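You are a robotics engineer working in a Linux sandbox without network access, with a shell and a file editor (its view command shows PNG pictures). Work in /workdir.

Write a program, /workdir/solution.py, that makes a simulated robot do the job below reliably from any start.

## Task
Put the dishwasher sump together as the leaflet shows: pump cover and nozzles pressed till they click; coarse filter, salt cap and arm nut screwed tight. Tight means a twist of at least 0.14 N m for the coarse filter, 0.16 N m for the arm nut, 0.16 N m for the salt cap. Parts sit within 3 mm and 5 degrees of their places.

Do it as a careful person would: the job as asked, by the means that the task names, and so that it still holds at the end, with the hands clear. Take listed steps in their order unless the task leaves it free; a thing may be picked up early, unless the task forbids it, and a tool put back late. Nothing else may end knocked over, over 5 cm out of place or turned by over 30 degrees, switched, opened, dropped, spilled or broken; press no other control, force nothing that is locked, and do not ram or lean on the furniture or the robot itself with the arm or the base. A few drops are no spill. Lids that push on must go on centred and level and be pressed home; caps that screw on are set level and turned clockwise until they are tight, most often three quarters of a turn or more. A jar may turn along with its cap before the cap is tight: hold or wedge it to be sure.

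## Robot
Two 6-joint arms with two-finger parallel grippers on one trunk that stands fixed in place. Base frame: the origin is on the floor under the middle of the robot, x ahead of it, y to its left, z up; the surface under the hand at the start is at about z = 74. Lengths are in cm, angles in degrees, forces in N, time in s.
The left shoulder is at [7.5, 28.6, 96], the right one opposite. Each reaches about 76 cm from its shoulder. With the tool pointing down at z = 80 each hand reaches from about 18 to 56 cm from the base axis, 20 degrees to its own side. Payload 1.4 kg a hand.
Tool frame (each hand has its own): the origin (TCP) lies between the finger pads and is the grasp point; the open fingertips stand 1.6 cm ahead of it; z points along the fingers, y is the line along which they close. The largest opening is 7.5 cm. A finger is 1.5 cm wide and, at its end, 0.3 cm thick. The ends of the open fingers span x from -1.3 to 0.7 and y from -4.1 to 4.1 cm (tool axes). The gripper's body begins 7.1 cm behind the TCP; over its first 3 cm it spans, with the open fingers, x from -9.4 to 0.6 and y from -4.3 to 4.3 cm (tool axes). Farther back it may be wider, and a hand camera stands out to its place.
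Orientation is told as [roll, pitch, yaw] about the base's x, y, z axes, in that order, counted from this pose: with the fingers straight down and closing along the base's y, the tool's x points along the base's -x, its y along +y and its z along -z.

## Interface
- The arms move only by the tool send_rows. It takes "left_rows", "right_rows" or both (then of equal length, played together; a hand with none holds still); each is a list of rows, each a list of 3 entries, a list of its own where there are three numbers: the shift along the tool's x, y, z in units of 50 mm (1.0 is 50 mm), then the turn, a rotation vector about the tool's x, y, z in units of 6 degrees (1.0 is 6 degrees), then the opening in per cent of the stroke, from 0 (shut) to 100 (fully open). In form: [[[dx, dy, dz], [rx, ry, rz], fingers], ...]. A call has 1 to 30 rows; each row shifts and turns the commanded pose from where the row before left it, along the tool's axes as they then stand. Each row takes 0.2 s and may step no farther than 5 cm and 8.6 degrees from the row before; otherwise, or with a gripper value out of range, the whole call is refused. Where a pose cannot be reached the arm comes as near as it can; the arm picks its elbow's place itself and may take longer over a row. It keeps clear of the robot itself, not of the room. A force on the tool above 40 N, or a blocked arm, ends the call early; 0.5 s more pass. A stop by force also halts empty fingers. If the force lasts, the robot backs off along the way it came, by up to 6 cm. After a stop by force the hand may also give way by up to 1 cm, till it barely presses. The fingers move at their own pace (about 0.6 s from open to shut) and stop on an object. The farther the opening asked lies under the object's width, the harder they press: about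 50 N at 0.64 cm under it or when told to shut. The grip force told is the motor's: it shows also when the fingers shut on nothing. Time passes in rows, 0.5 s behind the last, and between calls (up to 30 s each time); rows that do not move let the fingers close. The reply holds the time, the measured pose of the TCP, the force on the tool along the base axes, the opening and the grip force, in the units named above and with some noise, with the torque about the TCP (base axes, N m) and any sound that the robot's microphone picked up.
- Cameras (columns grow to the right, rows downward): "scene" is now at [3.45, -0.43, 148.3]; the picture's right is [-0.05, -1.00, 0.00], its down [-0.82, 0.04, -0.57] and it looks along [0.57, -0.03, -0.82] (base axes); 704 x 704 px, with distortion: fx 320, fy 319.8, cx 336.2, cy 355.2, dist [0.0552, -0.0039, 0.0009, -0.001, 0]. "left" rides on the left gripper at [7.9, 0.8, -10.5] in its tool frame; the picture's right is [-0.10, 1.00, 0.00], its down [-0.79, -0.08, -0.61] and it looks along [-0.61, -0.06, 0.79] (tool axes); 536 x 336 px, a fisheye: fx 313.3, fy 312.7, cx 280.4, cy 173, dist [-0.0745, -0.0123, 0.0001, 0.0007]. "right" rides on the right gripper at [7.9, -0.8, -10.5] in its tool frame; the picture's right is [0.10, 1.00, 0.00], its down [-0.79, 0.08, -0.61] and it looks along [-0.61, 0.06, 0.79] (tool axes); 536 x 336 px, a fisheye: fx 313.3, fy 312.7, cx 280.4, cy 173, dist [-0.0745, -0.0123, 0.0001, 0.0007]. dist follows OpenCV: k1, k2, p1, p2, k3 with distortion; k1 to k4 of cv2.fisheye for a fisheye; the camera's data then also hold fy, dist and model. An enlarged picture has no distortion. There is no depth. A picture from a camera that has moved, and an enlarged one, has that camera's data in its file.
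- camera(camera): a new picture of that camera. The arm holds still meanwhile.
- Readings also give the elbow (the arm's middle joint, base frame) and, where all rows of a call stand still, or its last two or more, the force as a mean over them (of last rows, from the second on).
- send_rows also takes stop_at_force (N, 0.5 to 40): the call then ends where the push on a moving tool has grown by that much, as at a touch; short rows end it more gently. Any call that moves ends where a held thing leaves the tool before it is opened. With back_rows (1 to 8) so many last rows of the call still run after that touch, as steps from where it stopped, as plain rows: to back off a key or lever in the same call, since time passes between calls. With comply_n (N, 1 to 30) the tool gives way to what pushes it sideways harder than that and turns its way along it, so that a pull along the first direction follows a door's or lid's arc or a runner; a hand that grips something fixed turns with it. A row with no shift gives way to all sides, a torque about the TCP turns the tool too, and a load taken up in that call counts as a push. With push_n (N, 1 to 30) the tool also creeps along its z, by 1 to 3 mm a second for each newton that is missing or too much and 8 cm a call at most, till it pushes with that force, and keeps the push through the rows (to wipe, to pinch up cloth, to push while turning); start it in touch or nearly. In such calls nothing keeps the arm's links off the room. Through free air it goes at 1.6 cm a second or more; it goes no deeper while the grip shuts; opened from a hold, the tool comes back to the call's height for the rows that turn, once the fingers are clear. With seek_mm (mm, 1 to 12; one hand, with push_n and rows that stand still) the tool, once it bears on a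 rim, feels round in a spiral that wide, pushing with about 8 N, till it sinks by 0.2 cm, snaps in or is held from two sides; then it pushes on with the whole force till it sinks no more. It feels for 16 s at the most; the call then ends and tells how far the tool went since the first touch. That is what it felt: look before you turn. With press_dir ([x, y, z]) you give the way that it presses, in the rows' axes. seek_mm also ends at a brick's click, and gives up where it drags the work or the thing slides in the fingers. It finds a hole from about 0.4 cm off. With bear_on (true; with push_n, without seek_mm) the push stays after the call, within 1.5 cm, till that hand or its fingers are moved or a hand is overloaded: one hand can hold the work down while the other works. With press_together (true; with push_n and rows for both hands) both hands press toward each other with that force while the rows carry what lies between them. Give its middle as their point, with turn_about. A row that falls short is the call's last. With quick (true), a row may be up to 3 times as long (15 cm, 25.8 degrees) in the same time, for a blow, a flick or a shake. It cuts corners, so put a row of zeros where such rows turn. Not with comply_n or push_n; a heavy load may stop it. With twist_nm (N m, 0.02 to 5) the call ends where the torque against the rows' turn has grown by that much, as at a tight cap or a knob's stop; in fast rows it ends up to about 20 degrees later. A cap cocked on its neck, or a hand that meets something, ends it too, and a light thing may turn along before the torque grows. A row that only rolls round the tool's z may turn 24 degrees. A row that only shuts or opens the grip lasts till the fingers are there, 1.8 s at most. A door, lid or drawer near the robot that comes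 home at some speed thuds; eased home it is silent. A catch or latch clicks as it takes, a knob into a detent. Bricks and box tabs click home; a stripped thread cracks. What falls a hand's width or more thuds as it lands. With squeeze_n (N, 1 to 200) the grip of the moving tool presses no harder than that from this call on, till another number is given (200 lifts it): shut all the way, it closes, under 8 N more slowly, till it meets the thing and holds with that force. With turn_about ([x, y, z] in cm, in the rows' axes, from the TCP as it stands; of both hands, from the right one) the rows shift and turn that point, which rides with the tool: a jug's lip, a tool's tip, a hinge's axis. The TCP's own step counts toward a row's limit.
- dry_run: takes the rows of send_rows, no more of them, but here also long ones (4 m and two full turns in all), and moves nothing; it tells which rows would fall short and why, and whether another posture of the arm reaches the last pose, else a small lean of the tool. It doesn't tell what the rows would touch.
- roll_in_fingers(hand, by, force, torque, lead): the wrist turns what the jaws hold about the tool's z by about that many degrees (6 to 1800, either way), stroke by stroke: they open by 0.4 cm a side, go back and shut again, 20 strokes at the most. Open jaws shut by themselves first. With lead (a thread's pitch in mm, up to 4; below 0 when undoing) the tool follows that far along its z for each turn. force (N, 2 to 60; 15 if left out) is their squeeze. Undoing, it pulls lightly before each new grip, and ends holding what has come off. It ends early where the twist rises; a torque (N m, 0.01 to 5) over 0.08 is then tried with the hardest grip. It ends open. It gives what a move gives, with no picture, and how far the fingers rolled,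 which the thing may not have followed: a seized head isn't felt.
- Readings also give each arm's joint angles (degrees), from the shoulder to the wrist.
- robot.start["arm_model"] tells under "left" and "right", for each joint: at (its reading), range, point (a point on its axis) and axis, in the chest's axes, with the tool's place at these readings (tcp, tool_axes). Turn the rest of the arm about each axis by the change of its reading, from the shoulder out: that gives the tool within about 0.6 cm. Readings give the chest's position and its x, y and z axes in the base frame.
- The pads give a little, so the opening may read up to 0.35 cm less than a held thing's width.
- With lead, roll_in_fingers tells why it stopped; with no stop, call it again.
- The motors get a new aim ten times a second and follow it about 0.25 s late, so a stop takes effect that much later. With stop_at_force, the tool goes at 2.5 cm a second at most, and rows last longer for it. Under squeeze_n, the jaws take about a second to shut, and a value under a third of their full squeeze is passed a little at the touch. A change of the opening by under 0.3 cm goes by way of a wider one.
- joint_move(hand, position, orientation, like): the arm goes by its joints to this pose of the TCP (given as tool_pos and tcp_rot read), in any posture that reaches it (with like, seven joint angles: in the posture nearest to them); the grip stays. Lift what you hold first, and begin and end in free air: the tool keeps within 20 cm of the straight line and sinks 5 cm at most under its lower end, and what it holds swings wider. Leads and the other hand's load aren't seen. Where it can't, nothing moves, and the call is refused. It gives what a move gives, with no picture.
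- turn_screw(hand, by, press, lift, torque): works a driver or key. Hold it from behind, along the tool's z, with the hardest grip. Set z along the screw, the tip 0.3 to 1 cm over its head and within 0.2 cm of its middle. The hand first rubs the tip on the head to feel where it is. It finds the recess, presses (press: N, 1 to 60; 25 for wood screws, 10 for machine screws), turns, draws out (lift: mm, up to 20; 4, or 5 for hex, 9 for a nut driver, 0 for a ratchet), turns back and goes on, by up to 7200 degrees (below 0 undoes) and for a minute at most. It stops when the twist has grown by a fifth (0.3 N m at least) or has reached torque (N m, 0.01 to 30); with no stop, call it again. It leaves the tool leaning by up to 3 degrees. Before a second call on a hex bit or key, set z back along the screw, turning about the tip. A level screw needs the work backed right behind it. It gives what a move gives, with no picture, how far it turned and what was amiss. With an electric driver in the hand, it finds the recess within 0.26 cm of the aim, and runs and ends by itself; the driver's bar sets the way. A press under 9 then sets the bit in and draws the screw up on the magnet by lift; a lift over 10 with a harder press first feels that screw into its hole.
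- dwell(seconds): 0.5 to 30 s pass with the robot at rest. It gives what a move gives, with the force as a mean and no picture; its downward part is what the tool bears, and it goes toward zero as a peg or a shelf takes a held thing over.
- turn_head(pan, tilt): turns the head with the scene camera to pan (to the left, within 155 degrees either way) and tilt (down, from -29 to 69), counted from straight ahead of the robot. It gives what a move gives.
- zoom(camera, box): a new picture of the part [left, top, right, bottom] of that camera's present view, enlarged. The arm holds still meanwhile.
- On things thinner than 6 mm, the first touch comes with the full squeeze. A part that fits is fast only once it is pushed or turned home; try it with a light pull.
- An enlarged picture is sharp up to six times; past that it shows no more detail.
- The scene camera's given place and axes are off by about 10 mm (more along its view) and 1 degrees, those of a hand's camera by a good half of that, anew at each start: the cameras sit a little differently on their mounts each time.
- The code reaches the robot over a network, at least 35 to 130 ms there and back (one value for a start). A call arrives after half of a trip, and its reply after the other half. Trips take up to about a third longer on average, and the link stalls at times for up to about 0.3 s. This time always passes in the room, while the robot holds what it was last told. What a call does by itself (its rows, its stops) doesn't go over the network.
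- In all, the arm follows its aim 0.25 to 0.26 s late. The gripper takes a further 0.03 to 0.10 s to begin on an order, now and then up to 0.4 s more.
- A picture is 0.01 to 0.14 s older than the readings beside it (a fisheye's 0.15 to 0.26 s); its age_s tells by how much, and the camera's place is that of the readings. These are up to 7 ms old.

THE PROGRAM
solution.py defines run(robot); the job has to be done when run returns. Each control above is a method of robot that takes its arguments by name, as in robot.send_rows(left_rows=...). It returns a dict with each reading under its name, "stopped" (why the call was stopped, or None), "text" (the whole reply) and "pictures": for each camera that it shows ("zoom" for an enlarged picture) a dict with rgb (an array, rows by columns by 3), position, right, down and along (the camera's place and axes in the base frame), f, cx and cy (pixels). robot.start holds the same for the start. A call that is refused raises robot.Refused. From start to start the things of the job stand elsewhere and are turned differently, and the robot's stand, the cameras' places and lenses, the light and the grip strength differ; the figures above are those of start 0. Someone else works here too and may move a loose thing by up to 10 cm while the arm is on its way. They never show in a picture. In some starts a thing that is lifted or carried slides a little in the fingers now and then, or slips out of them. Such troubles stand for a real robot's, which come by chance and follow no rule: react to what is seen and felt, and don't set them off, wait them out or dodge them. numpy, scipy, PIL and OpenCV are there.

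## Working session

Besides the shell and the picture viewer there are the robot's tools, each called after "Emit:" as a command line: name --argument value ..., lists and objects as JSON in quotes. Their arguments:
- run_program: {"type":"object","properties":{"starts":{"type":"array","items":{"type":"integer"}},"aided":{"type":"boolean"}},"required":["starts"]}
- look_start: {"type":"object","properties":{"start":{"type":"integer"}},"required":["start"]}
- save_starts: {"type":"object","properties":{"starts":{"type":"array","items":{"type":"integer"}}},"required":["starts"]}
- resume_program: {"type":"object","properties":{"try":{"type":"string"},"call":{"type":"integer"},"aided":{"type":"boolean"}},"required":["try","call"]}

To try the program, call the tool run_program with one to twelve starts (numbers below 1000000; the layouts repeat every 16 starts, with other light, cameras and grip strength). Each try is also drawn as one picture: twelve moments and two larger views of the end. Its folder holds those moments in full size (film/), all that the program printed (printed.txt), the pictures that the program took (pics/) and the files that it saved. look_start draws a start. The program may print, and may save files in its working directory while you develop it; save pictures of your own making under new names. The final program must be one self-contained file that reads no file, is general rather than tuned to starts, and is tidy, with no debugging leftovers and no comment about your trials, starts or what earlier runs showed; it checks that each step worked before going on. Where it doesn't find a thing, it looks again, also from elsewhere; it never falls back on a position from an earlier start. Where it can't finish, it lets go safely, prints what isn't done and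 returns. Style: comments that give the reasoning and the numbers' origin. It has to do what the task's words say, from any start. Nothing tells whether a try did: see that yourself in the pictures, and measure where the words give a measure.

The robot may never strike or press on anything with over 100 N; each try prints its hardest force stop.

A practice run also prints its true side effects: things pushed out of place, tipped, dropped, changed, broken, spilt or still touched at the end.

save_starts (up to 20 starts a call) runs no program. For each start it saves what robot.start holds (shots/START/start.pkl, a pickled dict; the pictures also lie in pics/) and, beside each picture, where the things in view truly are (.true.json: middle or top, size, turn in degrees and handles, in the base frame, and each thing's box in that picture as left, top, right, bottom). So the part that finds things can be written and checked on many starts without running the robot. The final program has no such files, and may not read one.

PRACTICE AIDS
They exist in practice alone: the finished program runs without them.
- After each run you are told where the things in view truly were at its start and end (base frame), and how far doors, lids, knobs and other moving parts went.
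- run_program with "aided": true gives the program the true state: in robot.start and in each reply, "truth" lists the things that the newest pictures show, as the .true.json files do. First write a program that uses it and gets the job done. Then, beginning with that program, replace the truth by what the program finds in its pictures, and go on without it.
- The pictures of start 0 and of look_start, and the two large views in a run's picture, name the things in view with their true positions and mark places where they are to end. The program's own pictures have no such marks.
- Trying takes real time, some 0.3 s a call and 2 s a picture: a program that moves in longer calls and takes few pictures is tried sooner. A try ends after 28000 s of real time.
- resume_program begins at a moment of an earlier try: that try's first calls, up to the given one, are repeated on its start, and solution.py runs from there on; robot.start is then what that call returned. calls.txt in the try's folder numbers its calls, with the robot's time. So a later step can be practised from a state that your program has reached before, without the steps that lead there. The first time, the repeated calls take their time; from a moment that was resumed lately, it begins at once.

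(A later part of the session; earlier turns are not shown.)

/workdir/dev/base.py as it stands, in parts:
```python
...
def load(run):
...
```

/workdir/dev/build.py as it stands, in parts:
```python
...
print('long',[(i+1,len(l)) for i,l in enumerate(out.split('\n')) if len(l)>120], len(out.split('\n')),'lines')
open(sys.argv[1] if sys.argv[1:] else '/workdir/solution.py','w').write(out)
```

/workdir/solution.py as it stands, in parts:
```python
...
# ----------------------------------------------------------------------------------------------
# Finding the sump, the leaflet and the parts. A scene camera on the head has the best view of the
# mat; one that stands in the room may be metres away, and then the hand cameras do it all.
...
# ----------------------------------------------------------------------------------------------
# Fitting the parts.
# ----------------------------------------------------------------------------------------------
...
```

```bash
cd /workdir; python - <<'E'
import glob,pickle,collections
for f in sorted(glob.glob('shots/50??/start.pkl')):
    n=int(f.split('/')[1]); s=pickle.load(open(f,'rb')); print(n,n%16,'' if 'head pan, tilt' in s else 'NOHEAD',end='; ')
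E
python - <<'E'
s=open('/workdir/solution.py').read()
i=s.index('# Finding the sump, the leaflet'); print(s[i:s.index('# Fitting the parts.')])
E
```

```text
5003 11 ; 5011 3 ; 5017 9 ; 5020 12 ; 5027 3 ; 5033 9 ; 5036 12 ; 5043 3 NOHEAD; 5049 9 ; 5052 12 ; # Finding the sump, the leaflet and the parts. A scene camera on the head has the best view of the
# mat; one that stands in the room may be metres away, and then the hand cameras do it all.
# ----------------------------------------------------------------------------------------------
HALVES = {"left": (22, 82, -8, 46), "right": (22, 82, -66, -6)}
SEEN = 0.45    # share of a thing's edges that has to show; on the bare mat chance gives up to 0.4
SUNK = {"valve ball": 0.2, "yellow nozzle": 0.7, "green nozzle": 0.7}    # into holes of the peg board
# In the sump's frame: behind it and inside its near wall, which no overview shows, then the rest of
# the mat.
LOOKOUTS = [(x, y, 2) for x in (-8, 8, 30, -30, 48) for y in (10, -4, -18)]

# A picture of a region of the mat; look takes more pictures from the same post.
Overview = collections.namedtuple("Overview", "post region view look")


def overviews_of(regions, post, look):
    return [Overview(post, region, look(corners_of(np.add(region, (0, 6, -6, 6)))), look) for region in regions]


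class Finder(Hands):
    def __init__(self, robot):
        super().__init__(robot)
        self.lens = self.eye = self.mat = None    # of the head's camera
        self.decoys = []                          # what bears pictures of the parts

    def head_view(self, points):
        return View(zoomed(self.robot, "scene", self.lens, apply(inv(self.eye), points)), self.eye, self.mat)

    def sump_seen(self, look):
        """Where a camera sees the sump, or None. Six degrees off, it mistakes the table's height by 4 cm."""
        region, model = (34, 64, -24, 12), [(self.sump.shape, np.eye(4))]
        view = look(corners_of(np.add(region, (0, 0, -10, 10))))
        found = [entry for height in (-4, -2, 0, 2, 4)
                 for entry in searched(view, self.sump, grid(region, 0.6) + height * UP, [])]
        for score, guess in best_first(found)[:3]:
            view = look(around(self.sump, 2, guess))
            ray = unit(guess[:3, 3] - view.pose[:3, 3])
            fit = fitted([view], model, guess, doubt(0.3, 0.3, 2, 2) + block_diag(2 * np.outer(ray, ray), 0 * DOWN))
            if fit.quality > 0.7:
                return fit.pose
        return None

    def find_sump(self):
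        """The hands' angles are unsure but their places hardly, so the sump is set by those two places."""
        sightings = []
        for arm in self.arms.values():
            for post in POSTS[arm.side]:
                self.watch_from(arm, post)
                arm.mat = mat_tints(arm.look(corners_of(HALVES[arm.side])))
                pose = self.sump_seen(arm.look)
                if pose is not None:
                    sightings.append((arm.read, inv(pose) @ arm.pose))
                    break
            else:
                raise Mishap(f"the {arm.side} camera does not see the sump")
        read, seen = np.array(sightings)[..., :3, 3].transpose(1, 0, 2)
        yaw = np.arctan2(*(read[0] - read[1])[1::-1]) - np.arctan2(*(seen[0] - seen[1])[1::-1])
        self.sump.pose = upright(*(read.mean(0) - turned(yaw) @ seen.mean(0))[:2], TABLE, yaw)
        for arm, (tool_read, tool_seen) in zip(self.arms.values(), sightings):
            arm.error.learn(tool_read, self.sump.pose @ tool_seen, doubt(0.1, 0.1, 0.1, 0.1))

    def aim_head(self):
        """Centres the mat in the head's camera, and locates that by the sump."""
        self.park(*self.arms.values())
        self.robot.turn_head(pan=-8, tilt=57)
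        self.lens = self.robot.camera(camera="scene")["pictures"]["scene"]
        self.eye = told_pose(self.lens)
        self.mat = mat_tints(self.head_view(corners_of(WHOLE)))
        pose = self.sump_seen(self.head_view)
        self.eye = None if pose is None else self.sump.pose @ inv(pose) @ self.eye

    def watch_from(self, arm, post):
        self.park(self.other(arm))
        arm.opening = 0.3    # all but shut, the fingers hide least
        self.to_post(arm, post)
        if self.sump.pose is not None:
            self.sight_sump(arm)

    def overviews(self):
        """Yields lists of overviews: from the head, from the waiting hands, from each hand's second post."""
        def from_hand(arm, index):
            self.watch_from(arm, POSTS[arm.side][index])
            return overviews_of(quarters_of(HALVES[arm.side]), index, arm.look)

        self.park(*self.arms.values())
        if self.eye is not None:
            yield overviews_of(HALVES.values(), "head", self.head_view)
        yield [overview for arm in self.arms.values() for overview in from_hand(arm, 0)]
        for arm in self.arms.values():
            yield from_hand(arm, 1)

    def find_leaflet(self):
        """It stands behind the sump and faces the robot, and the hands have to keep off it."""
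        leaflet, region = self.things["leaflet"], (64, 86, -34, 22)
        for overviews in self.overviews():
            views = [look(cube(np.array([75, -6, TABLE + 13]), (8, 42, 13)))
                     for look in dict.fromkeys(overview.look for overview in overviews)]
            found = best_first(entry for view in views for entry in searched(
                view, leaflet, grid(region, 0.5), [self.sump.model], (-125 * DEG, -55 * DEG)))
            if found and found[0][0] > SEEN:
                leaflet.pose = found[0][1]
                self.decoys = [leaflet.model]
                return

    def spots_for(self, thing, region):
        """Where the thing could lie: on the mat or on the peg board, and not inside another thing."""
        spots = grid(region, 0.5 if np.ptp(thing.shape.hull[:, 0]) > 10 else 0.25)
        for other in self.things.values():
            if other.pose is None or other is thing:
                continue
            local, hull = apply(inv(other.pose), spots * (1, 1, 0) + UP * other.centre[2]), other.shape.hull
            inside = ((local > 0.9 * hull.min(0)) & (local < 0.9 * hull.max(0))).all(1)
            if other is self.board:
                spots[inside, 2] += 1.3 - SUNK.get(thing.name.rstrip(" 12"), 0)
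            elif other.name == "sieve rest":
                spots[inside, 2] -= SIEVE_REST[2]
            else:
                spots = spots[~inside]
        if thing.name == "flat sieve" and self.things["sieve rest"].pose is None:
            spots[:, 2] -= SIEVE_REST[2]    # it hides its rest
        return spots

    def standing(self, thing, overviews):
        """The best (score, pose) that the upright thing has in any of the overviews."""
        found = [entry for _, region, view, _ in overviews
                 for entry in searched(view, thing, self.spots_for(thing, region), self.models())]
        return best_first([(0, None), *found])[0]

    def gone(self, thing, overviews):
        """Whether the thing's place is in sight and the thing is not there."""
        others = self.models(thing)
        views = [view for _, _, view, _ in overviews if in_sight(view, thing, thing.pose, others) > 0.6]
        return views and all(judged(view, thing, thing.pose, others)[0] < SEEN for view in views)

    def survey(self):
        """Looks for the loose things where they last were, and for the missing ones all over the mat."""
        # The large things go first, since they carry or hide the small ones.
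        things = sorted((thing for thing in self.loose if not thing.stray and not thing.fast),
                        key=lambda thing: -np.prod(np.ptp(thing.shape.hull, axis=0)))
        sought = None
        for overviews in self.overviews():
            if sought is None:
                sought = [thing for thing in things if thing.pose is None or self.gone(thing, overviews)]
                for thing in sought:
                    thing.merit, thing.pose = SEEN, None
            for thing in sought:
                so_far, thing.pose = (thing.merit, thing.pose), None
                thing.merit, thing.pose = best_first([so_far, self.standing(thing, overviews)])[0]
            backdrop = {overview[:2]: plan_of(overview.view) for overview in overviews}
            for thing in things:
                if not thing.doubtful:
                    thing.backdrop.update(backdrop)
            sought = [thing for thing in sought if thing.doubtful]
            if not sought:
                break
        sieve, rest = self.things["flat sieve"], self.things["sieve rest"]
        if rest.pose is None and sieve.pose is not None:
            rest.pose = sieve.pose @ upright(*SIEVE_REST)

    def look_at(self, centre, size):
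        """Yields an arm, at each of two places from which its camera sees that centre."""
        for arm in sorted(self.arms.values(), key=lambda arm: norm(centre - arm.base)):
            poses = viewpoints(arm, centre, size, self.models())
            if len(poses) == 2:
                self.take_turn(arm)
                for pose in poses:
                    arm.opening = OPEN
                    self.travel(arm, pose)
                    yield arm
                return

    def close_views(self):
        for centre in apply(self.sump.pose, LOOKOUTS):
            for arm in itertools.islice(self.look_at(centre, 11), 1):
                yield overviews_of([tuple(centre[[0, 0, 1, 1]] + (-12, 6, -6, 6))], "close", arm.look)

    def confirmed(self, thing, guess):
        """The thing's pose, if close pictures from two sides agree on one near the guess."""
        shape, found = thing.shape, None
        centre = apply(guess, shape.middle)
        by_sump = norm(centre - self.sump.centre) < 18    # seen with the sump, its height is twice as sure
        twins = [twin.centre for twin in self.things.values() if twin.pose is not None and twin.colour == thing.colour]
        for arm in self.look_at(centre, shape.size):
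            if by_sump:
                self.sight_sump(arm)
            view, others = arm.look(cube(centre, 0.7 * shape.size + 1.2)), self.models()
            if found is None:
                found = tumbled(view, thing, centre, 1.3, others)
                found = best_first(found + rated(view, thing, [refitted(view, thing, guess, 0.6, 5, others)]))[:6]
            else:
                again = rated(view, thing, [refitted(view, thing, pose, 0.5, 3, others) for _, pose in found])
                found = best_first([((first[0] * second[0]) ** 0.5, second[1]) for first, second in zip(found, again)])
            found = [entry for entry in found if all(norm(apply(entry[1], shape.middle) - twin) > 1 for twin in twins)]
            if not found or found[0][0] < 0.5:
                return None
        return found and settled(thing, found[0][1], UP, self.models(), 0.5 if by_sump else 1.0)

    def guesses(self, thing, overviews):
        """(score, pose)s from enlarged pictures of the best clues; it may also stand in its old place."""
        shape, others, visited = thing.shape, self.models(), []
        found = [self.standing(thing, overviews)]
        for _, centre, (*_, view, look) in best_first(
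                (*clue, overview) for overview in overviews
                for clue in clues(overview.view, thing, others, self.decoys, thing.backdrop.get(overview[:2]))):
            if any(norm(centre - old) < 0.5 * shape.size + 0.5 for old in visited):
                continue
            visited.append(centre)
            close = look(cube(centre, shape.size + 1))
            best = tumbled(close, thing, centre, 0.8 + 0.3 * shape.size, others)[:1]
            found += [(score, settled(thing, pose, unit(view.pose[:3, 3] - centre), others, 4)) for score, pose in best]
            if best and best[0][0] > 0.7 or len(visited) == 8:
                break
        return best_first(found)

    def find_stray(self, thing):
        dismissed = []
        for overviews in itertools.chain(self.overviews(), self.close_views()):
            for score, guess in self.guesses(thing, overviews)[:3]:
                if score > 0.42 and all(norm((guess - old)[:3, 3]) > 1 for old in dismissed):
                    pose = self.confirmed(thing, guess)
                    if pose is not None:
                        return pose
                    dismissed.append(guess)
        raise Mishap(f"the {thing.name} is not to be found")

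    def locate(self, thing):
        """Brings up to date where the loose things are, and this one above all."""
        if thing.stray or thing.tried and not thing.fast:    # a long part half fits its old place still
            thing.pose = None
        self.survey()
        if thing.pose is None or thing.doubtful:
            guess, thing.pose = thing.pose, None
            pose = None if guess is None else self.confirmed(thing, guess)
            if pose is None:
                pose = self.find_stray(thing)
            centre = apply(pose, thing.shape.middle)
            if thing.name == "thrust ring" and pose[2, 2] < 0:    # it is the same on both sides
                pose = pose @ frame(DOWN)
            thing.stray = tilt_of(pose) > 4 * DEG and not thing.shape.spheres
            thing.pose = thing.shape.centred(pose if thing.stray else turned(yaw_of(pose)), centre)
            thing.merit, thing.tried = 1.0, ()


# ----------------------------------------------------------------------------------------------
```

```bash
cd /workdir; python - <<'E'
import glob,pickle,collections,numpy as np
K=collections.Counter(); V=collections.defaultdict(list)
for f in sorted(glob.glob('shots/*/start.pkl')):
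    s=pickle.load(open(f,'rb')); K[tuple(sorted(s)),tuple((c,p['rgb'].shape,p.get('model')) for c,p in sorted(s['pictures'].items()))]+=1
    for k in ('chest position','left_tool_pos','right_tool_pos','left_tcp_rot','right_tcp_rot','left_gripper_width','right_gripper_width'): V[k].append(s[k])
    for c,p in s['pictures'].items(): V[c].append([p['f'],p['cx'],p['cy']])
for k,n in K.items(): print(n,len(k[0]),k[1])
for k,v in V.items(): print(k,np.min(v,0),np.max(v,0))
E
```

```text
59 24 (('left', (336, 536, 3), 'fisheye'), ('right', (336, 536, 3), 'fisheye'), ('scene', (704, 704, 3), 'radial'))
7 23 (('left', (336, 536, 3), 'fisheye'), ('right', (336, 536, 3), 'fisheye'), ('scene', (704, 704, 3), 'radial'))
chest position [-3.000e-02 -2.000e-02  9.598e+01] [3.000e-02 2.000e-02 9.604e+01]
left_tool_pos [ 26.27   2.96 101.31] [ 30.77  41.54 101.71]
right_tool_pos [ 20.9  -51.46 101.35] [ 33.62 -22.66 101.83]
left_tcp_rot [-1.5 -1.5 -0.6] [0.8 0.2 0.3]
right_tcp_rot [-1.1 -0.2 -0.4] [0.3 0.8 0.1]
left_gripper_width 7.49 7.52
right_gripper_width 7.49 7.52
scene [258.2 336.2 355.2] [969.2 336.2 355.2]
right [313.3 280.4 173. ] [313.3 280.4 173. ]
left [313.3 280.4 173. ] [313.3 280.4 173. ]
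```

Emit:
run_program --starts '[5043,6008,6009,6010,6011,6012,6013,6014]'

```text
start 5043: the program ran to its end; ended at 1999 s after 1180 calls; force stops 0; side effects: none; picture: runs/041_start5043/film.png
truly, at the start (base frame, cm): pump impeller middle [38.3, -30.4, 76.3], turned -84.0 degrees; valve ball middle [39.8, -45.5, 76.0], turned 6.0 degrees; flat sieve middle [38.2, 20.3, 76.0], turned -104.0 degrees; fine filter middle [60.7, 15.3, 77.0], turned -93.0 degrees; thrust ring middle [38.8, -35.8, 75.7], turned -84.0 degrees; nozzle arm middle [64.8, -34.7, 75.0], turned -86.0 degrees; pump cover middle [73.0, 21.4, 75.5], turned -105.0 degrees; coarse filter middle [56.6, 23.4, 77.6], turned -72.0 degrees; arm nut middle [39.3, -40.9, 76.0], turned -84.0 degrees; yellow nozzle middle [32.8, -40.7, 75.6], turned -84.0 degrees; green nozzle middle [31.8, -30.7, 75.6], turned -84.0 degrees; green nozzle middle [33.3, -45.7, 75.6], turned -84.0 degrees; yellow nozzle middle [32.3, -35.7, 75.6], turned -84.0 degrees; salt cap middle [66.6, -51.8, 74.9], turned -72.0 degrees; peg board middle [36.5, -37.8, 74.9], turned -84.0 degrees; sieve rest middle [38.5, 21.5, 74.7], turned -104.0 degrees
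truly, at the end (base frame, cm): pump impeller middle [51.2, 1.8, 76.2], turned -39.0 degrees; valve ball middle [45.4, 2.5, 76.5], turned 49.0 degrees; flat sieve middle [49.1, -4.0, 79.8], turned -90.0 degrees; fine filter middle [48.5, -4.6, 78.4], turned -114.0 degrees; thrust ring middle [50.8, -10.8, 83.4], turned -50.0 degrees; nozzle arm middle [50.8, -10.8, 84.8], turned -88.0 degrees; coarse filter middle [48.5, -4.5, 79.7], turned 80.0 degrees; arm nut middle [50.8, -10.8, 86.7], turned -15.0 degrees; yellow nozzle middle [51.0, -19.3, 85.4], turned -53.0 degrees; green nozzle middle [50.7, -6.0, 85.4], turned -5.0 degrees; green nozzle middle [50.9, -15.6, 85.4], turned -44.0 degrees; yellow nozzle middle [50.6, -2.3, 85.4], turned 16.0 degrees; salt cap middle [45.0, -17.8, 80.2], turned 159.0 degrees; marker ball middle [42.0, 55.0, 76.5], turned -90.0 degrees; brass thumb nut middle [44.5, 49.5, 75.7], turned -90.0 degrees; marker ball middle [42.0, 60.0, 76.5], turned -90.0 degrees
Setback: the right arm fell short: stopped in row 1 (right hand): the held thing left the tool; the commanded pose is now the measured one.
Setback: the nozzle arm is not where it was.
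The sump is put together.

start 6008: the program ran to its end; ended at 1862 s after 1010 calls; force stops 0; side effects: none; picture: runs/041_start6008/film.png
truly, at the start (base frame, cm): pump impeller middle [43.5, -35.0, 76.3], turned -122.0 degrees; valve ball middle [35.4, -47.9, 76.0], turned -32.0 degrees; flat sieve middle [44.6, 19.8, 76.0], turned -88.0 degrees; fine filter middle [66.8, 13.3, 77.0], turned -110.0 degrees; thrust ring middle [40.6, -39.6, 75.7], turned -122.0 degrees; nozzle arm middle [60.9, -25.6, 75.0], turned -91.0 degrees; pump cover middle [73.4, 22.7, 75.5], turned -81.0 degrees; coarse filter middle [57.3, 14.9, 77.6], turned -124.0 degrees; arm nut middle [37.8, -44.0, 76.0], turned -122.0 degrees; yellow nozzle middle [32.8, -39.7, 75.6], turned -122.0 degrees; green nozzle middle [38.2, -31.3, 75.6], turned -122.0 degrees; green nozzle middle [30.1, -44.0, 75.6], turned -122.0 degrees; yellow nozzle middle [35.5, -35.5, 75.6], turned -122.0 degrees; salt cap middle [69.7, -44.6, 74.9], turned -62.0 degrees; peg board middle [37.5, -39.8, 74.9], turned -122.0 degrees; sieve rest middle [44.6, 21.1, 74.7], turned -88.0 degrees
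truly, at the end (base frame, cm): pump impeller middle [51.2, 1.8, 76.2], turned -74.0 degrees; valve ball middle [45.4, 2.5, 76.5], turned 18.0 degrees; flat sieve middle [49.0, -4.0, 79.8], turned -90.0 degrees; fine filter middle [48.5, -4.6, 78.4], turned -130.0 degrees; thrust ring middle [50.8, -10.8, 83.4], turned -96.0 degrees; nozzle arm middle [50.8, -10.8, 84.8], turned -90.0 degrees; pump cover middle [51.2, 1.8, 77.3], turned -91.0 degrees; coarse filter middle [48.5, -4.5, 79.7], turned 80.0 degrees; arm nut middle [50.8, -10.8, 86.7], turned -53.0 degrees; yellow nozzle middle [50.8, -19.3, 85.4], turned -92.0 degrees; green nozzle middle [50.8, -6.0, 85.4], turned -95.0 degrees; green nozzle middle [50.8, -15.6, 85.4], turned -75.0 degrees; yellow nozzle middle [50.8, -2.3, 85.4], turned -56.0 degrees; salt cap middle [45.0, -17.8, 80.2], turned 147.0 degrees; marker ball middle [42.0, 55.0, 76.5], turned -90.0 degrees; brass thumb nut middle [44.5, 49.5, 75.7], turned -90.0 degrees
The sump is put together.

start 6009: the program ran to its end; ended at 1698 s after 949 calls; force stops 0; side effects: none; picture: runs/041_start6009/film.png
truly, at the start (base frame, cm): pump impeller middle [43.4, -33.8, 76.3], turned -108.0 degrees; valve ball middle [38.7, -48.3, 76.0], turned -18.0 degrees; flat sieve middle [39.1, 24.9, 76.0], turned -97.0 degrees; fine filter middle [63.0, 12.4, 77.0], turned -118.0 degrees; thrust ring middle [41.7, -39.0, 75.7], turned -108.0 degrees; nozzle arm middle [61.6, -36.0, 75.0], turned -82.0 degrees; pump cover middle [68.2, 34.1, 75.5], turned -80.0 degrees; coarse filter middle [58.5, 22.8, 77.6], turned -81.0 degrees; arm nut middle [40.1, -43.9, 76.0], turned -108.0 degrees; yellow nozzle middle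 [34.2, -41.1, 75.6], turned -108.0 degrees; green nozzle middle [37.3, -31.6, 75.6], turned -108.0 degrees; green nozzle middle [32.7, -45.8, 75.6], turned -108.0 degrees; yellow nozzle middle [35.7, -36.3, 75.6], turned -108.0 degrees; salt cap middle [68.6, -50.9, 74.9], turned -79.0 degrees; sieve rest middle [39.3, 26.1, 74.7], turned -97.0 degrees; peg board middle [38.8, -39.9, 74.9], turned -108.0 degrees
truly, at the end (base frame, cm): pump impeller middle [51.2, 1.8, 76.2], turned -59.0 degrees; valve ball middle [45.4, 2.5, 76.5], turned 31.0 degrees; flat sieve middle [49.0, -4.0, 79.8], turned -90.0 degrees; fine filter middle [48.6, -4.5, 78.4], turned -139.0 degrees; thrust ring middle [50.8, -10.8, 83.4], turned -77.0 degrees; nozzle arm middle [50.8, -10.8, 84.8], turned -91.0 degrees; pump cover middle [51.2, 1.8, 77.3], turned -89.0 degrees; coarse filter middle [48.5, -4.5, 79.7], turned 79.0 degrees; arm nut middle [50.8, -10.8, 86.7], turned -39.0 degrees; yellow nozzle middle [51.0, -2.3, 85.4], turned -32.0 degrees; green nozzle middle [50.7, -15.6, 85.4], turned -92.0 degrees; green nozzle middle [50.9, -6.0, 85.4], turned -51.0 degrees; yellow nozzle middle [50.6, -19.3, 85.4], turned -91.0 degrees; salt cap middle [45.0, -17.8, 80.2], turned -160.0 degrees; marker ball middle [42.0, 55.0, 76.5], turned -90.0 degrees; brass thumb nut middle [44.5, 49.5, 75.7], turned -90.0 degrees
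The sump is put together.

start 6010: the program ran to its end; ended at 1759 s after 950 calls; force stops 0; side effects: none; picture: runs/041_start6010/film.png
truly, at the start (base frame, cm): pump impeller middle [41.2, -30.1, 76.3], turned -82.0 degrees; valve ball middle [43.3, -45.1, 76.0], turned 8.0 degrees; flat sieve middle [38.2, 23.4, 76.0], turned -59.0 degrees; fine filter middle [64.0, 10.0, 77.0], turned -84.0 degrees; thrust ring middle [41.9, -35.4, 75.7], turned -82.0 degrees; nozzle arm middle [57.4, -34.9, 75.0], turned -91.0 degrees; pump cover middle [62.3, 31.1, 75.5], turned -85.0 degrees; coarse filter middle [65.1, 17.9, 77.6], turned -104.0 degrees; arm nut middle [42.7, -40.6, 76.0], turned -82.0 degrees; yellow nozzle middle [36.1, -40.6, 75.6], turned -82.0 degrees; green nozzle middle [34.7, -30.7, 75.6], turned -82.0 degrees; green nozzle middle [36.8, -45.5, 75.6], turned -82.0 degrees; yellow nozzle middle [35.4, -35.6, 75.6], turned -82.0 degrees; salt cap middle [72.6, -47.6, 74.9], turned -106.0 degrees; sieve rest middle [37.5, 24.5, 74.7], turned -59.0 degrees; peg board middle [39.7, -37.5, 74.9], turned -82.0 degrees
truly, at the end (base frame, cm): pump impeller middle [51.2, 1.8, 76.2], turned -41.0 degrees; valve ball middle [45.4, 2.5, 76.5], turned 53.0 degrees; flat sieve middle [49.1, -4.0, 79.8], turned -91.0 degrees; fine filter middle [48.4, -4.5, 78.4], turned -106.0 degrees; thrust ring middle [50.8, -10.8, 83.4], turned -54.0 degrees; nozzle arm middle [50.8, -10.8, 84.8], turned -91.0 degrees; pump cover middle [51.2, 1.8, 77.3], turned -90.0 degrees; coarse filter middle [48.5, -4.5, 79.7], turned 80.0 degrees; arm nut middle [50.8, -10.8, 86.7], turned -13.0 degrees; yellow nozzle middle [50.7, -19.3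, 85.4], turned -54.0 degrees; green nozzle middle [50.7, -15.6, 85.4], turned -66.0 degrees; green nozzle middle [50.9, -6.0, 85.4], turned -38.0 degrees; yellow nozzle middle [51.0, -2.3, 85.4], turned 5.0 degrees; salt cap middle [45.0, -17.8, 80.2], turned 143.0 degrees; marker ball middle [42.0, 55.0, 76.5], turned -90.0 degrees; brass thumb nut middle [44.5, 49.5, 75.7], turned -90.0 degrees
The sump is put together.

start 6011: the program ran to its end; ended at 1754 s after 925 calls; force stops 0; side effects: none; picture: runs/041_start6011/film.png
truly, at the start (base frame, cm): pump impeller middle [35.2, -29.8, 76.3], turned -53.0 degrees; valve ball middle [44.4, -42.0, 76.0], turned 37.0 degrees; flat sieve middle [42.5, 22.0, 76.0], turned -120.0 degrees; fine filter middle [62.1, 9.1, 77.0], turned -93.0 degrees; thrust ring middle [38.5, -34.1, 75.7], turned -53.0 degrees; nozzle arm middle [62.2, -35.5, 75.0], turned -103.0 degrees; pump cover middle [60.6, 28.2, 75.5], turned -62.0 degrees; coarse filter middle [69.1, 23.8, 77.6], turned -105.0 degrees; arm nut middle [41.6, -38.3, 76.0], turned -53.0 degrees; yellow nozzle middle [35.9, -41.5, 75.6], turned -53.0 degrees; green nozzle middle [29.9, -33.5, 75.6], turned -53.0 degrees; green nozzle middle [38.9, -45.5, 75.6], turned -53.0 degrees; yellow nozzle middle [32.9, -37.5, 75.6], turned -53.0 degrees; salt cap middle [51.8, -53.7, 74.9], turned -94.0 degrees; peg board middle [37.6, -37.1, 74.9], turned -53.0 degrees; sieve rest middle [43.1, 23.1, 74.7], turned -120.0 degrees
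truly, at the end (base frame, cm): pump impeller middle [51.2, 1.8, 76.2], turned 27.0 degrees; valve ball middle [45.4, 2.5, 76.5], turned 71.0 degrees; flat sieve middle [49.0, -4.0, 79.8], turned -90.0 degrees; fine filter middle [48.4, -4.5, 78.4], turned -113.0 degrees; thrust ring middle [50.8, -10.8, 83.4], turned -25.0 degrees; nozzle arm middle [50.8, -10.8, 84.8], turned -90.0 degrees; pump cover middle [51.2, 1.8, 77.3], turned -90.0 degrees; coarse filter middle [48.5, -4.5, 79.7], turned 80.0 degrees; arm nut middle [50.8, -10.8, 86.7], turned 7.0 degrees; yellow nozzle middle [50.8, -2.3, 85.4], turned 14.0 degrees; green nozzle middle [50.8, -15.6, 85.4], turned -64.0 degrees; green nozzle middle [50.8, -6.0, 85.4], turned 2.0 degrees; yellow nozzle middle [50.8, -19.3, 85.4], turned -25.0 degrees; salt cap middle [45.0, -17.8, 80.2], turned 165.0 degrees; marker ball middle [42.0, 55.0, 76.5], turned -90.0 degrees; brass thumb nut middle [44.5, 49.5, 75.7], turned -90.0 degrees
Setback: the pump cover is not where it was.
The sump is put together.

start 6012: the program ran to its end; ended at 1751 s after 968 calls; force stops 0; side effects: none; picture: runs/041_start6012/film.png
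truly, at the start (base frame, cm): pump impeller middle [51.4, -31.0, 76.3], turned -113.0 degrees; valve ball middle [45.4, -44.9, 76.0], turned -23.0 degrees; flat sieve middle [40.2, 26.2, 76.0], turned -62.0 degrees; fine filter middle [59.7, 14.9, 77.0], turned -58.0 degrees; thrust ring middle [49.2, -35.9, 75.7], turned -113.0 degrees; nozzle arm middle [59.5, -37.0, 75.0], turned -90.0 degrees; pump cover middle [66.0, 28.6, 75.5], turned -64.0 degrees; coarse filter middle [72.8, 12.5, 77.6], turned -80.0 degrees; arm nut middle [47.2, -40.7, 76.0], turned -113.0 degrees; yellow nozzle middle [41.6, -37.3, 75.6], turned -113.0 degrees; green nozzle middle [45.5, -28.1, 75.6], turned -113.0 degrees; green nozzle middle [39.6, -41.9, 75.6], turned -113.0 degrees; yellow nozzle middle [43.5, -32.7, 75.6], turned -113.0 degrees; salt cap middle [69.2, -53.2, 74.9], turned -91.0 degrees; sieve rest middle [39.6, 27.3, 74.7], turned -62.0 degrees; peg board middle [46.2, -36.6, 74.9], turned -113.0 degrees
truly, at the end (base frame, cm): pump impeller middle [51.2, 1.8, 76.2], turned -74.0 degrees; valve ball middle [45.4, 2.5, 76.5], turned 5.0 degrees; flat sieve middle [49.0, -4.1, 79.8], turned -90.0 degrees; fine filter middle [48.5, -4.6, 78.4], turned -78.0 degrees; thrust ring middle [50.8, -10.8, 83.4], turned -81.0 degrees; nozzle arm middle [50.8, -10.8, 84.8], turned -90.0 degrees; coarse filter middle [48.5, -4.5, 79.7], turned 54.0 degrees; arm nut middle [50.8, -10.8, 86.7], turned -44.0 degrees; yellow nozzle middle [50.8, -19.3, 85.4], turned -94.0 degrees; green nozzle middle [50.8, -15.6, 85.4], turned -93.0 degrees; green nozzle middle [50.8, -6.0, 85.4], turned -69.0 degrees; yellow nozzle middle [50.8, -2.3, 85.4], turned -77.0 degrees; salt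 cap middle [45.0, -17.8, 80.2], turned -170.0 degrees; marker ball middle [42.0, 55.0, 76.5], turned -90.0 degrees; brass thumb nut middle [44.5, 49.5, 75.7], turned -90.0 degrees; marker ball middle [42.0, 60.0, 76.5], turned -90.0 degrees
The sump is put together.

start 6013: the program ran to its end; ended at 1730 s after 908 calls; force stops 0; side effects: none; picture: runs/041_start6013/film.png
truly, at the start (base frame, cm): pump impeller middle [48.0, -29.8, 76.3], turned -108.0 degrees; valve ball middle [43.4, -44.3, 76.0], turned -18.0 degrees; flat sieve middle [38.3, 18.9, 76.0], turned -81.0 degrees; fine filter middle [64.2, 10.0, 77.0], turned -61.0 degrees; thrust ring middle [46.3, -34.9, 75.7], turned -108.0 degrees; nozzle arm middle [62.7, -28.0, 75.0], turned -120.0 degrees; pump cover middle [56.1, 27.6, 75.5], turned -109.0 degrees; coarse filter middle [52.0, 15.1, 77.6], turned -89.0 degrees; arm nut middle [44.8, -39.9, 76.0], turned -108.0 degrees; yellow nozzle middle [38.8, -37.1, 75.6], turned -108.0 degrees; green nozzle middle [41.9, -27.5, 75.6], turned -108.0 degrees; green nozzle middle [37.3, -41.8, 75.6], turned -108.0 degrees; yellow nozzle middle [40.3, -32.3, 75.6], turned -108.0 degrees; salt cap middle [64.1, -45.4, 74.9], turned -69.0 degrees; peg board middle [43.4, -35.9, 74.9], turned -108.0 degrees; sieve rest middle [38.2, 20.2, 74.7], turned -81.0 degrees
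truly, at the end (base frame, cm): pump impeller middle [51.2, 1.8, 76.2], turned -72.0 degrees; valve ball middle [45.4, 2.5, 76.5], turned 11.0 degrees; flat sieve middle [48.9, -4.1, 79.8], turned -89.0 degrees; fine filter middle [48.5, -4.5, 78.4], turned -82.0 degrees; thrust ring middle [50.8, -10.8, 83.4], turned -70.0 degrees; nozzle arm middle [50.8, -10.8, 84.8], turned -90.0 degrees; coarse filter middle [48.5, -4.5, 79.7], turned 80.0 degrees; arm nut middle [50.8, -10.8, 86.7], turned -38.0 degrees; yellow nozzle middle [50.8, -19.3, 85.4], turned -89.0 degrees; green nozzle middle [50.8, -6.0, 85.4], turned -90.0 degrees; green nozzle middle [50.8, -15.6, 85.4], turned -69.0 degrees; yellow nozzle middle [50.8, -2.3, 85.4], turned -79.0 degrees; salt cap middle [45.0, -17.8, 80.2], turned 171.0 degrees; marker ball middle [42.0, 55.0, 76.5], turned -90.0 degrees; brass thumb nut middle [44.5, 49.5, 75.7], turned -90.0 degrees; marker ball middle [42.0, 60.0, 76.5], turned -90.0 degrees
The sump is put together.

start 6014: the program ran to its end; ended at 1693 s after 931 calls; force stops 0; side effects: none; picture: runs/041_start6014/film.png
truly, at the start (base frame, cm): pump impeller middle [38.9, -31.5, 76.3], turned -53.0 degrees; valve ball middle [48.1, -43.6, 76.0], turned 37.0 degrees; flat sieve middle [37.2, 18.1, 76.0], turned -92.0 degrees; fine filter middle [49.4, 15.9, 77.0], turned -104.0 degrees; thrust ring middle [42.1, -35.8, 75.7], turned -53.0 degrees; nozzle arm middle [56.6, -35.8, 75.0], turned -91.0 degrees; pump cover middle [58.4, 30.1, 75.5], turned -104.0 degrees; coarse filter middle [65.0, 21.2, 77.6], turned -101.0 degrees; arm nut middle [45.3, -40.0, 76.0], turned -53.0 degrees; yellow nozzle middle [39.6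, -43.2, 75.6], turned -53.0 degrees; green nozzle middle [33.5, -35.2, 75.6], turned -53.0 degrees; green nozzle middle [42.6, -47.2, 75.6], turned -53.0 degrees; yellow nozzle middle [36.5, -39.2, 75.6], turned -53.0 degrees; salt cap middle [58.6, -56.0, 74.9], turned -73.0 degrees; sieve rest middle [37.2, 19.4, 74.7], turned -92.0 degrees; peg board middle [41.2, -38.8, 74.9], turned -53.0 degrees
truly, at the end (base frame, cm): pump impeller middle [51.2, 1.8, 76.2], turned -24.0 degrees; valve ball middle [45.4, 2.5, 76.5], turned 71.0 degrees; flat sieve middle [49.1, -4.0, 79.8], turned -90.0 degrees; fine filter middle [48.6, -4.5, 78.4], turned -123.0 degrees; thrust ring middle [50.8, -10.8, 83.4], turned -10.0 degrees; nozzle arm middle [50.8, -10.8, 84.8], turned -88.0 degrees; pump cover middle [51.2, 1.8, 77.3], turned -91.0 degrees; coarse filter middle [48.5, -4.5, 79.7], turned 79.0 degrees; arm nut middle [50.8, -10.8, 86.7], turned 17.0 degrees; yellow nozzle middle [50.4, -2.3, 85.4], turned -1.0 degrees; green nozzle middle [51.0, -15.6, 85.4], turned -22.0 degrees; green nozzle middle [50.6, -6.0, 85.4], turned 0.0 degrees; yellow nozzle middle [51.2, -19.3, 85.4], turned -30.0 degrees; salt cap middle [45.0, -17.8, 80.2], turned 177.0 degrees; marker ball middle [42.0, 55.0, 76.5], turned -90.0 degrees; brass thumb nut middle [44.5, 49.5, 75.7], turned -90.0 degrees
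The sump is put together.
```

```bash
cd /workdir; cp solution.py tmp/sol_041.py; rm -rf tmp/src_041; cp -r src tmp/src_041; ls runs/041_start5043 | head; head -c 900 runs/041_start5043/calls.txt; echo; grep -n -i "left the tool" runs/041_start5043/calls.txt | cut -c1-300; sed -n 90,215p src/95_job.py; sed -n 1,14p src/95_job.py
```

```text
calls.txt
film
film.png
pics
printed.txt
solution.py
1 6.8 s send_rows
2 8.1 s send_rows
3 8.2 s zoom
4 14.6 s send_rows
5 14.8 s zoom
6 16.5 s send_rows
7 16.7 s zoom
8 16.8 s zoom
9 42.3 s zoom
10 43.9 s send_rows
11 44.0 s zoom
12 44.2 s zoom
13 73.3 s zoom
14 74.9 s send_rows
15 75.1 s zoom
16 75.7 s zoom
17 75.8 s zoom
18 75.9 s zoom
19 76.1 s zoom
20 77.3 s send_rows
21 77.4 s zoom
22 77.9 s zoom
23 78.0 s zoom
24 78.2 s zoom
25 78.3 s zoom
26 78.4 s zoom
27 78.6 s zoom
28 82.6 s send_rows
29 82.7 s zoom
30 83.2 s zoom
31 83.4 s zoom
32 83.5 s zoom
33 83.7 s zoom
34 84.9 s send_rows
35 85.0 s zoom
36 85.5 s zoom
37 85.7 s zoom
38 85.8 s zoom
39 85.9 s zoom
40 121.7 s send_rows
41 123.3 s send_rows
42 123.4 s zoom
43 126.8 s send_rows
44 126.9 s zoom
45 133.8 s send_rows
46 133.9 s zoom
47 136.7 s send_rows
48 136.8 s zoom
49 139.0 s send_rows
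50 140.2 s send_rows
51 141.1 s send_rows
52 142.5 s send_rows
53 143.9 s send_rows
54 144.0
            if self.sink(arm, seat, -0.15) < 0.12:
                break

    def clicks(self, arm, seat):
        """Presses ever harder until the click is heard; these catches give at 4 to 12 N."""
        for push in (3, 6, 9, 12, 15):
            if "snap" in arm.heard or "click" in arm.heard or norm((arm.held - seat)[:2, 3]) > 0.6:
                break
            arm.make_up(seat[:3, 3], 0.6, 0, 0.5)
            self.bear(arm, seat, push, 0.35 if push == 3 else 0)
        return "snap" in arm.heard or "click" in arm.heard

    def swing(self, arm, axis, angle, pace=5 * DEG, **options):
        """Turns the load about an upright axis by pace a row. Gives whether a twist ended that."""
        held = arm.held
        angles = np.linspace(0, angle, int(abs(angle) / pace) + 2)[1:]
        return arm.move(*[upright(*axis[:2], held[2, 3], yaw_of(held) + part) @ inv(arm.hold) for part in angles],
                        **options)

    def catches(self, arm, seat, step):
        """Starts a thread with a first stroke under light pressure, and tries it with a light pull."""
        if self.bear(arm, seat, 3, 0.35) > step.gates[-1] - 0.1:
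            return False
        for _ in range(3):
            arm.make_up(seat[:3, 3], 0.5, 0, 0.5)
            if self.swing(arm, seat[:3, 3], -FIRST_STROKE / 3, 2 * DEG, push=4, twist_nm=TIGHT):
                self.swing(arm, seat[:3, 3], wrapped(yaw_of(seat) - yaw_of(arm.held)) + 5 * DEG)    # cocked
                return False
            note("   start", offset(arm.held, seat) * U, arm.twist)
        low = arm.held[2, 3] - seat[2, 3]
        arm.lag[2] = 0
        return self.bear(arm, self.seat_of(step, arm.held), -4) < low + 0.45

    def lower(self, arm, seat, step):
        """Takes the load down past each rim in turn, and at the last one gets it to click or catch."""
        self.travel(arm, shifted(seat, UP * (step.gates[0] + 2.6)) @ inv(arm.hold))
        seat, arm.heard = self.align(arm, step), ""
        for gate in step.gates:
            for aside in ASIDE:
                # In stages and always downward, so that the joints' friction keeps to one side.
                for above, turn in ((1.5, 0.8), (0.85, 0.5)):
                    if arm.held[2, 3] - seat[2, 3] > gate + above + 0.2:
                        self.sink(arm, seat, gate + above, turn)
                seat = frame(seat, self.align(arm, step)[:3, 3])
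                target = shifted(seat, aside)
                self.enter(arm, target, gate, self.outward(step))
                if gate == step.gates[-1] and (step.clicks or step.thread):
                    arm.load.fast = self.clicks(arm, target) if step.clicks else self.catches(arm, target, step)
                    if arm.load.fast:
                        break
                elif self.passes(arm, target, gate, step):
                    break
                note("  BLOCKED", gate, aside)
                arm.lag = np.zeros(6)
                arm.move(shifted(arm.pose, UP * 1.2), shifted(seat, UP * (gate + 1.8)) @ inv(arm.hold), stride=1.0)
            else:
                raise Mishap(f"the {step.part} does not go on")

    def regrip(self, arm, thing, pitch, start, look):
        """Lets go of a part on its thread, swings back to the yaw start and takes it again."""
        arm.release()
        grip, yaw = thing.grips[0], start - yaw_of(thing.pose)
        if thing.period:    # a rib is taken by its ends and by its sides in turn
            quarters = np.floor((yaw + 3 * DEG) / (np.pi / 2))
            arm.opening = grip.width + 3 * PLAY
            grip, yaw = thing.grips[0 if quarters % 2 else 1], quarters * np.pi / 2
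            arm.play([arm.aim])
        back = wrapped(arm.yaw - yaw_of(thing.pose) - yaw)
        way = [thing.pose @ grasp(grip, pitch, yaw + part) for part in np.linspace(back, 0, int(abs(back) / 0.12) + 2)]
        arm.move(*[shifted(pose, UP * 0.2) for pose in way])
        if look:
            self.sight_placed(arm, thing, doubt(0.05, 0.15, 0.3, 3))
            thing.pose = upright(*thing.pose[:3, 3], yaw_of(thing.pose))
        self.close_on(arm, thing, thing.pose @ grasp(grip, pitch, yaw), grip.width)
        thing.pose = upright(*thing.pose[:3, 3], arm.yaw - yaw)
        arm.load, arm.hold = thing, inv(arm.pose) @ thing.pose

    def screw(self, arm, step):
        """Stroke by stroke, until a fresh grip can turn the part no further with the twist TIGHT."""
        thing, seat = arm.load, self.seat_of(step)
        height = np.clip(arm.held[2, 3], seat[2, 3], seat[2, 3] + step.thread)
        thing.pose = upright(*seat[:2, 3], height, yaw_of(arm.held))
        pitch, start = stroke_for(arm, thing, self.models(thing))
        note("SCREW", pitch / DEG, start / DEG)
        tight = False
        for count in range(round(2 * step.thread / step.lead * 2 * np.pi / STROKE) + 3):
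            self.regrip(arm, thing, pitch, start, look=count % 6 == 0)    # which keeps its height known
            angle = -25 * DEG if tight else wrapped(start - STROKE - arm.yaw)
            stopped = self.swing(arm, seat[:3, 3], angle, (1.5 if tight else 5) * DEG, twist_nm=TIGHT, squeeze_n=45)
            gone = wrapped(yaw_of(thing.pose) - yaw_of(arm.held))
            note("  stroke", gone / DEG, arm.twist, arm.force, arm.width, truth(arm.reply, thing))
            height = max(thing.pose[2, 3] - step.lead * gone / (2 * np.pi), seat[2, 3])
            thing.pose = upright(*seat[:2, 3], height, yaw_of(arm.held))
            if tight and stopped:
                return
            tight = stopped
        raise Mishap(f"the {thing.name} does not get tight")

    def misfit(self, arm, step):
        """By how much the part is off its seat, as a share of the 3 mm and 5 degrees allowed."""
        thing = self.things[step.part]
        seat = self.seat_of(step, thing.pose)
        shift = thing.centre - apply(seat, thing.shape.middle)
        # Its distance is told by its size in the picture alone, which is unsure by about 0.02 cm.
        sight = thing.centre - (arm.pose @ arm.mount)[:3, 3]
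        unsure = norm(sight) * 0.02 / thing.shape.size
        shift -= unit(sight) * np.clip(shift @ unit(sight), -unsure, unsure)
        turn = 0 if thing.shape.spheres else norm(offset(thing.pose, seat)[3:])
        note("SEATED", step.part, shift, offset(thing.pose, seat)[3:] / DEG, truth(self.robot.last, thing))
        return max(norm(shift[:2]) / 0.3, abs(shift[2]) / 0.3, turn / (5 * DEG))

    def check(self, arm, step):
        """Looks, if need be from two places, whether the part sits as it should."""
        thing, seen = self.things[step.part], False
        for again in (False, True):
            if again:
                self.travel(arm, nudged(arm.pose, np.r_[turned(arm.yaw) @ (-1, 0, 2), 0, 0, 0]))
            if step.mate == self.bar.name:
                self.sight_bar(arm)
            if self.sight_placed(arm, thing, doubt(0.2, 0.3, 1.5, 3)):
                seen = True
                if self.misfit(arm, step) < 1:
                    return
        thing.stray = not (seen and thing.fast)
        raise Mishap(f"the {thing.name} does not sit right" if seen else f"the {thing.name} is not seen on its seat")



# ----------------------------------------------------------------------------------------------
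# Fitting the parts.
# ----------------------------------------------------------------------------------------------
# The task asks for 0.14 and 0.16 N m. The joints' friction blurs the reading by up to 0.1 N m,
# and the threads bear more than the fingers can pass on, so about twice that is safe both ways.
TIGHT = 0.3
ATTEMPTS = 8
# Where to aim, time after time, when a part comes down on a rim. The chamfers catch about 0.15 cm.
ASIDE = 0.15 * np.array([(0, 0, 0), (0, 0, 0), (1, 0, 0), (-1, 0, 0), (0, 1, 0), (0, -1, 0), (0, 0, 0)])


class Job(Finder):
```

```bash
cd /workdir && cmp solution.py tmp/sol_041.py && echo same && wc solution.py && ls runs | tail -12
```

```text
same
  2269  15087 119503 solution.py
039_start4
039_start5
039_start6
039_start7
041_start5043
041_start6008
041_start6009
041_start6010
041_start6011
041_start6012
041_start6013
041_start6014
```

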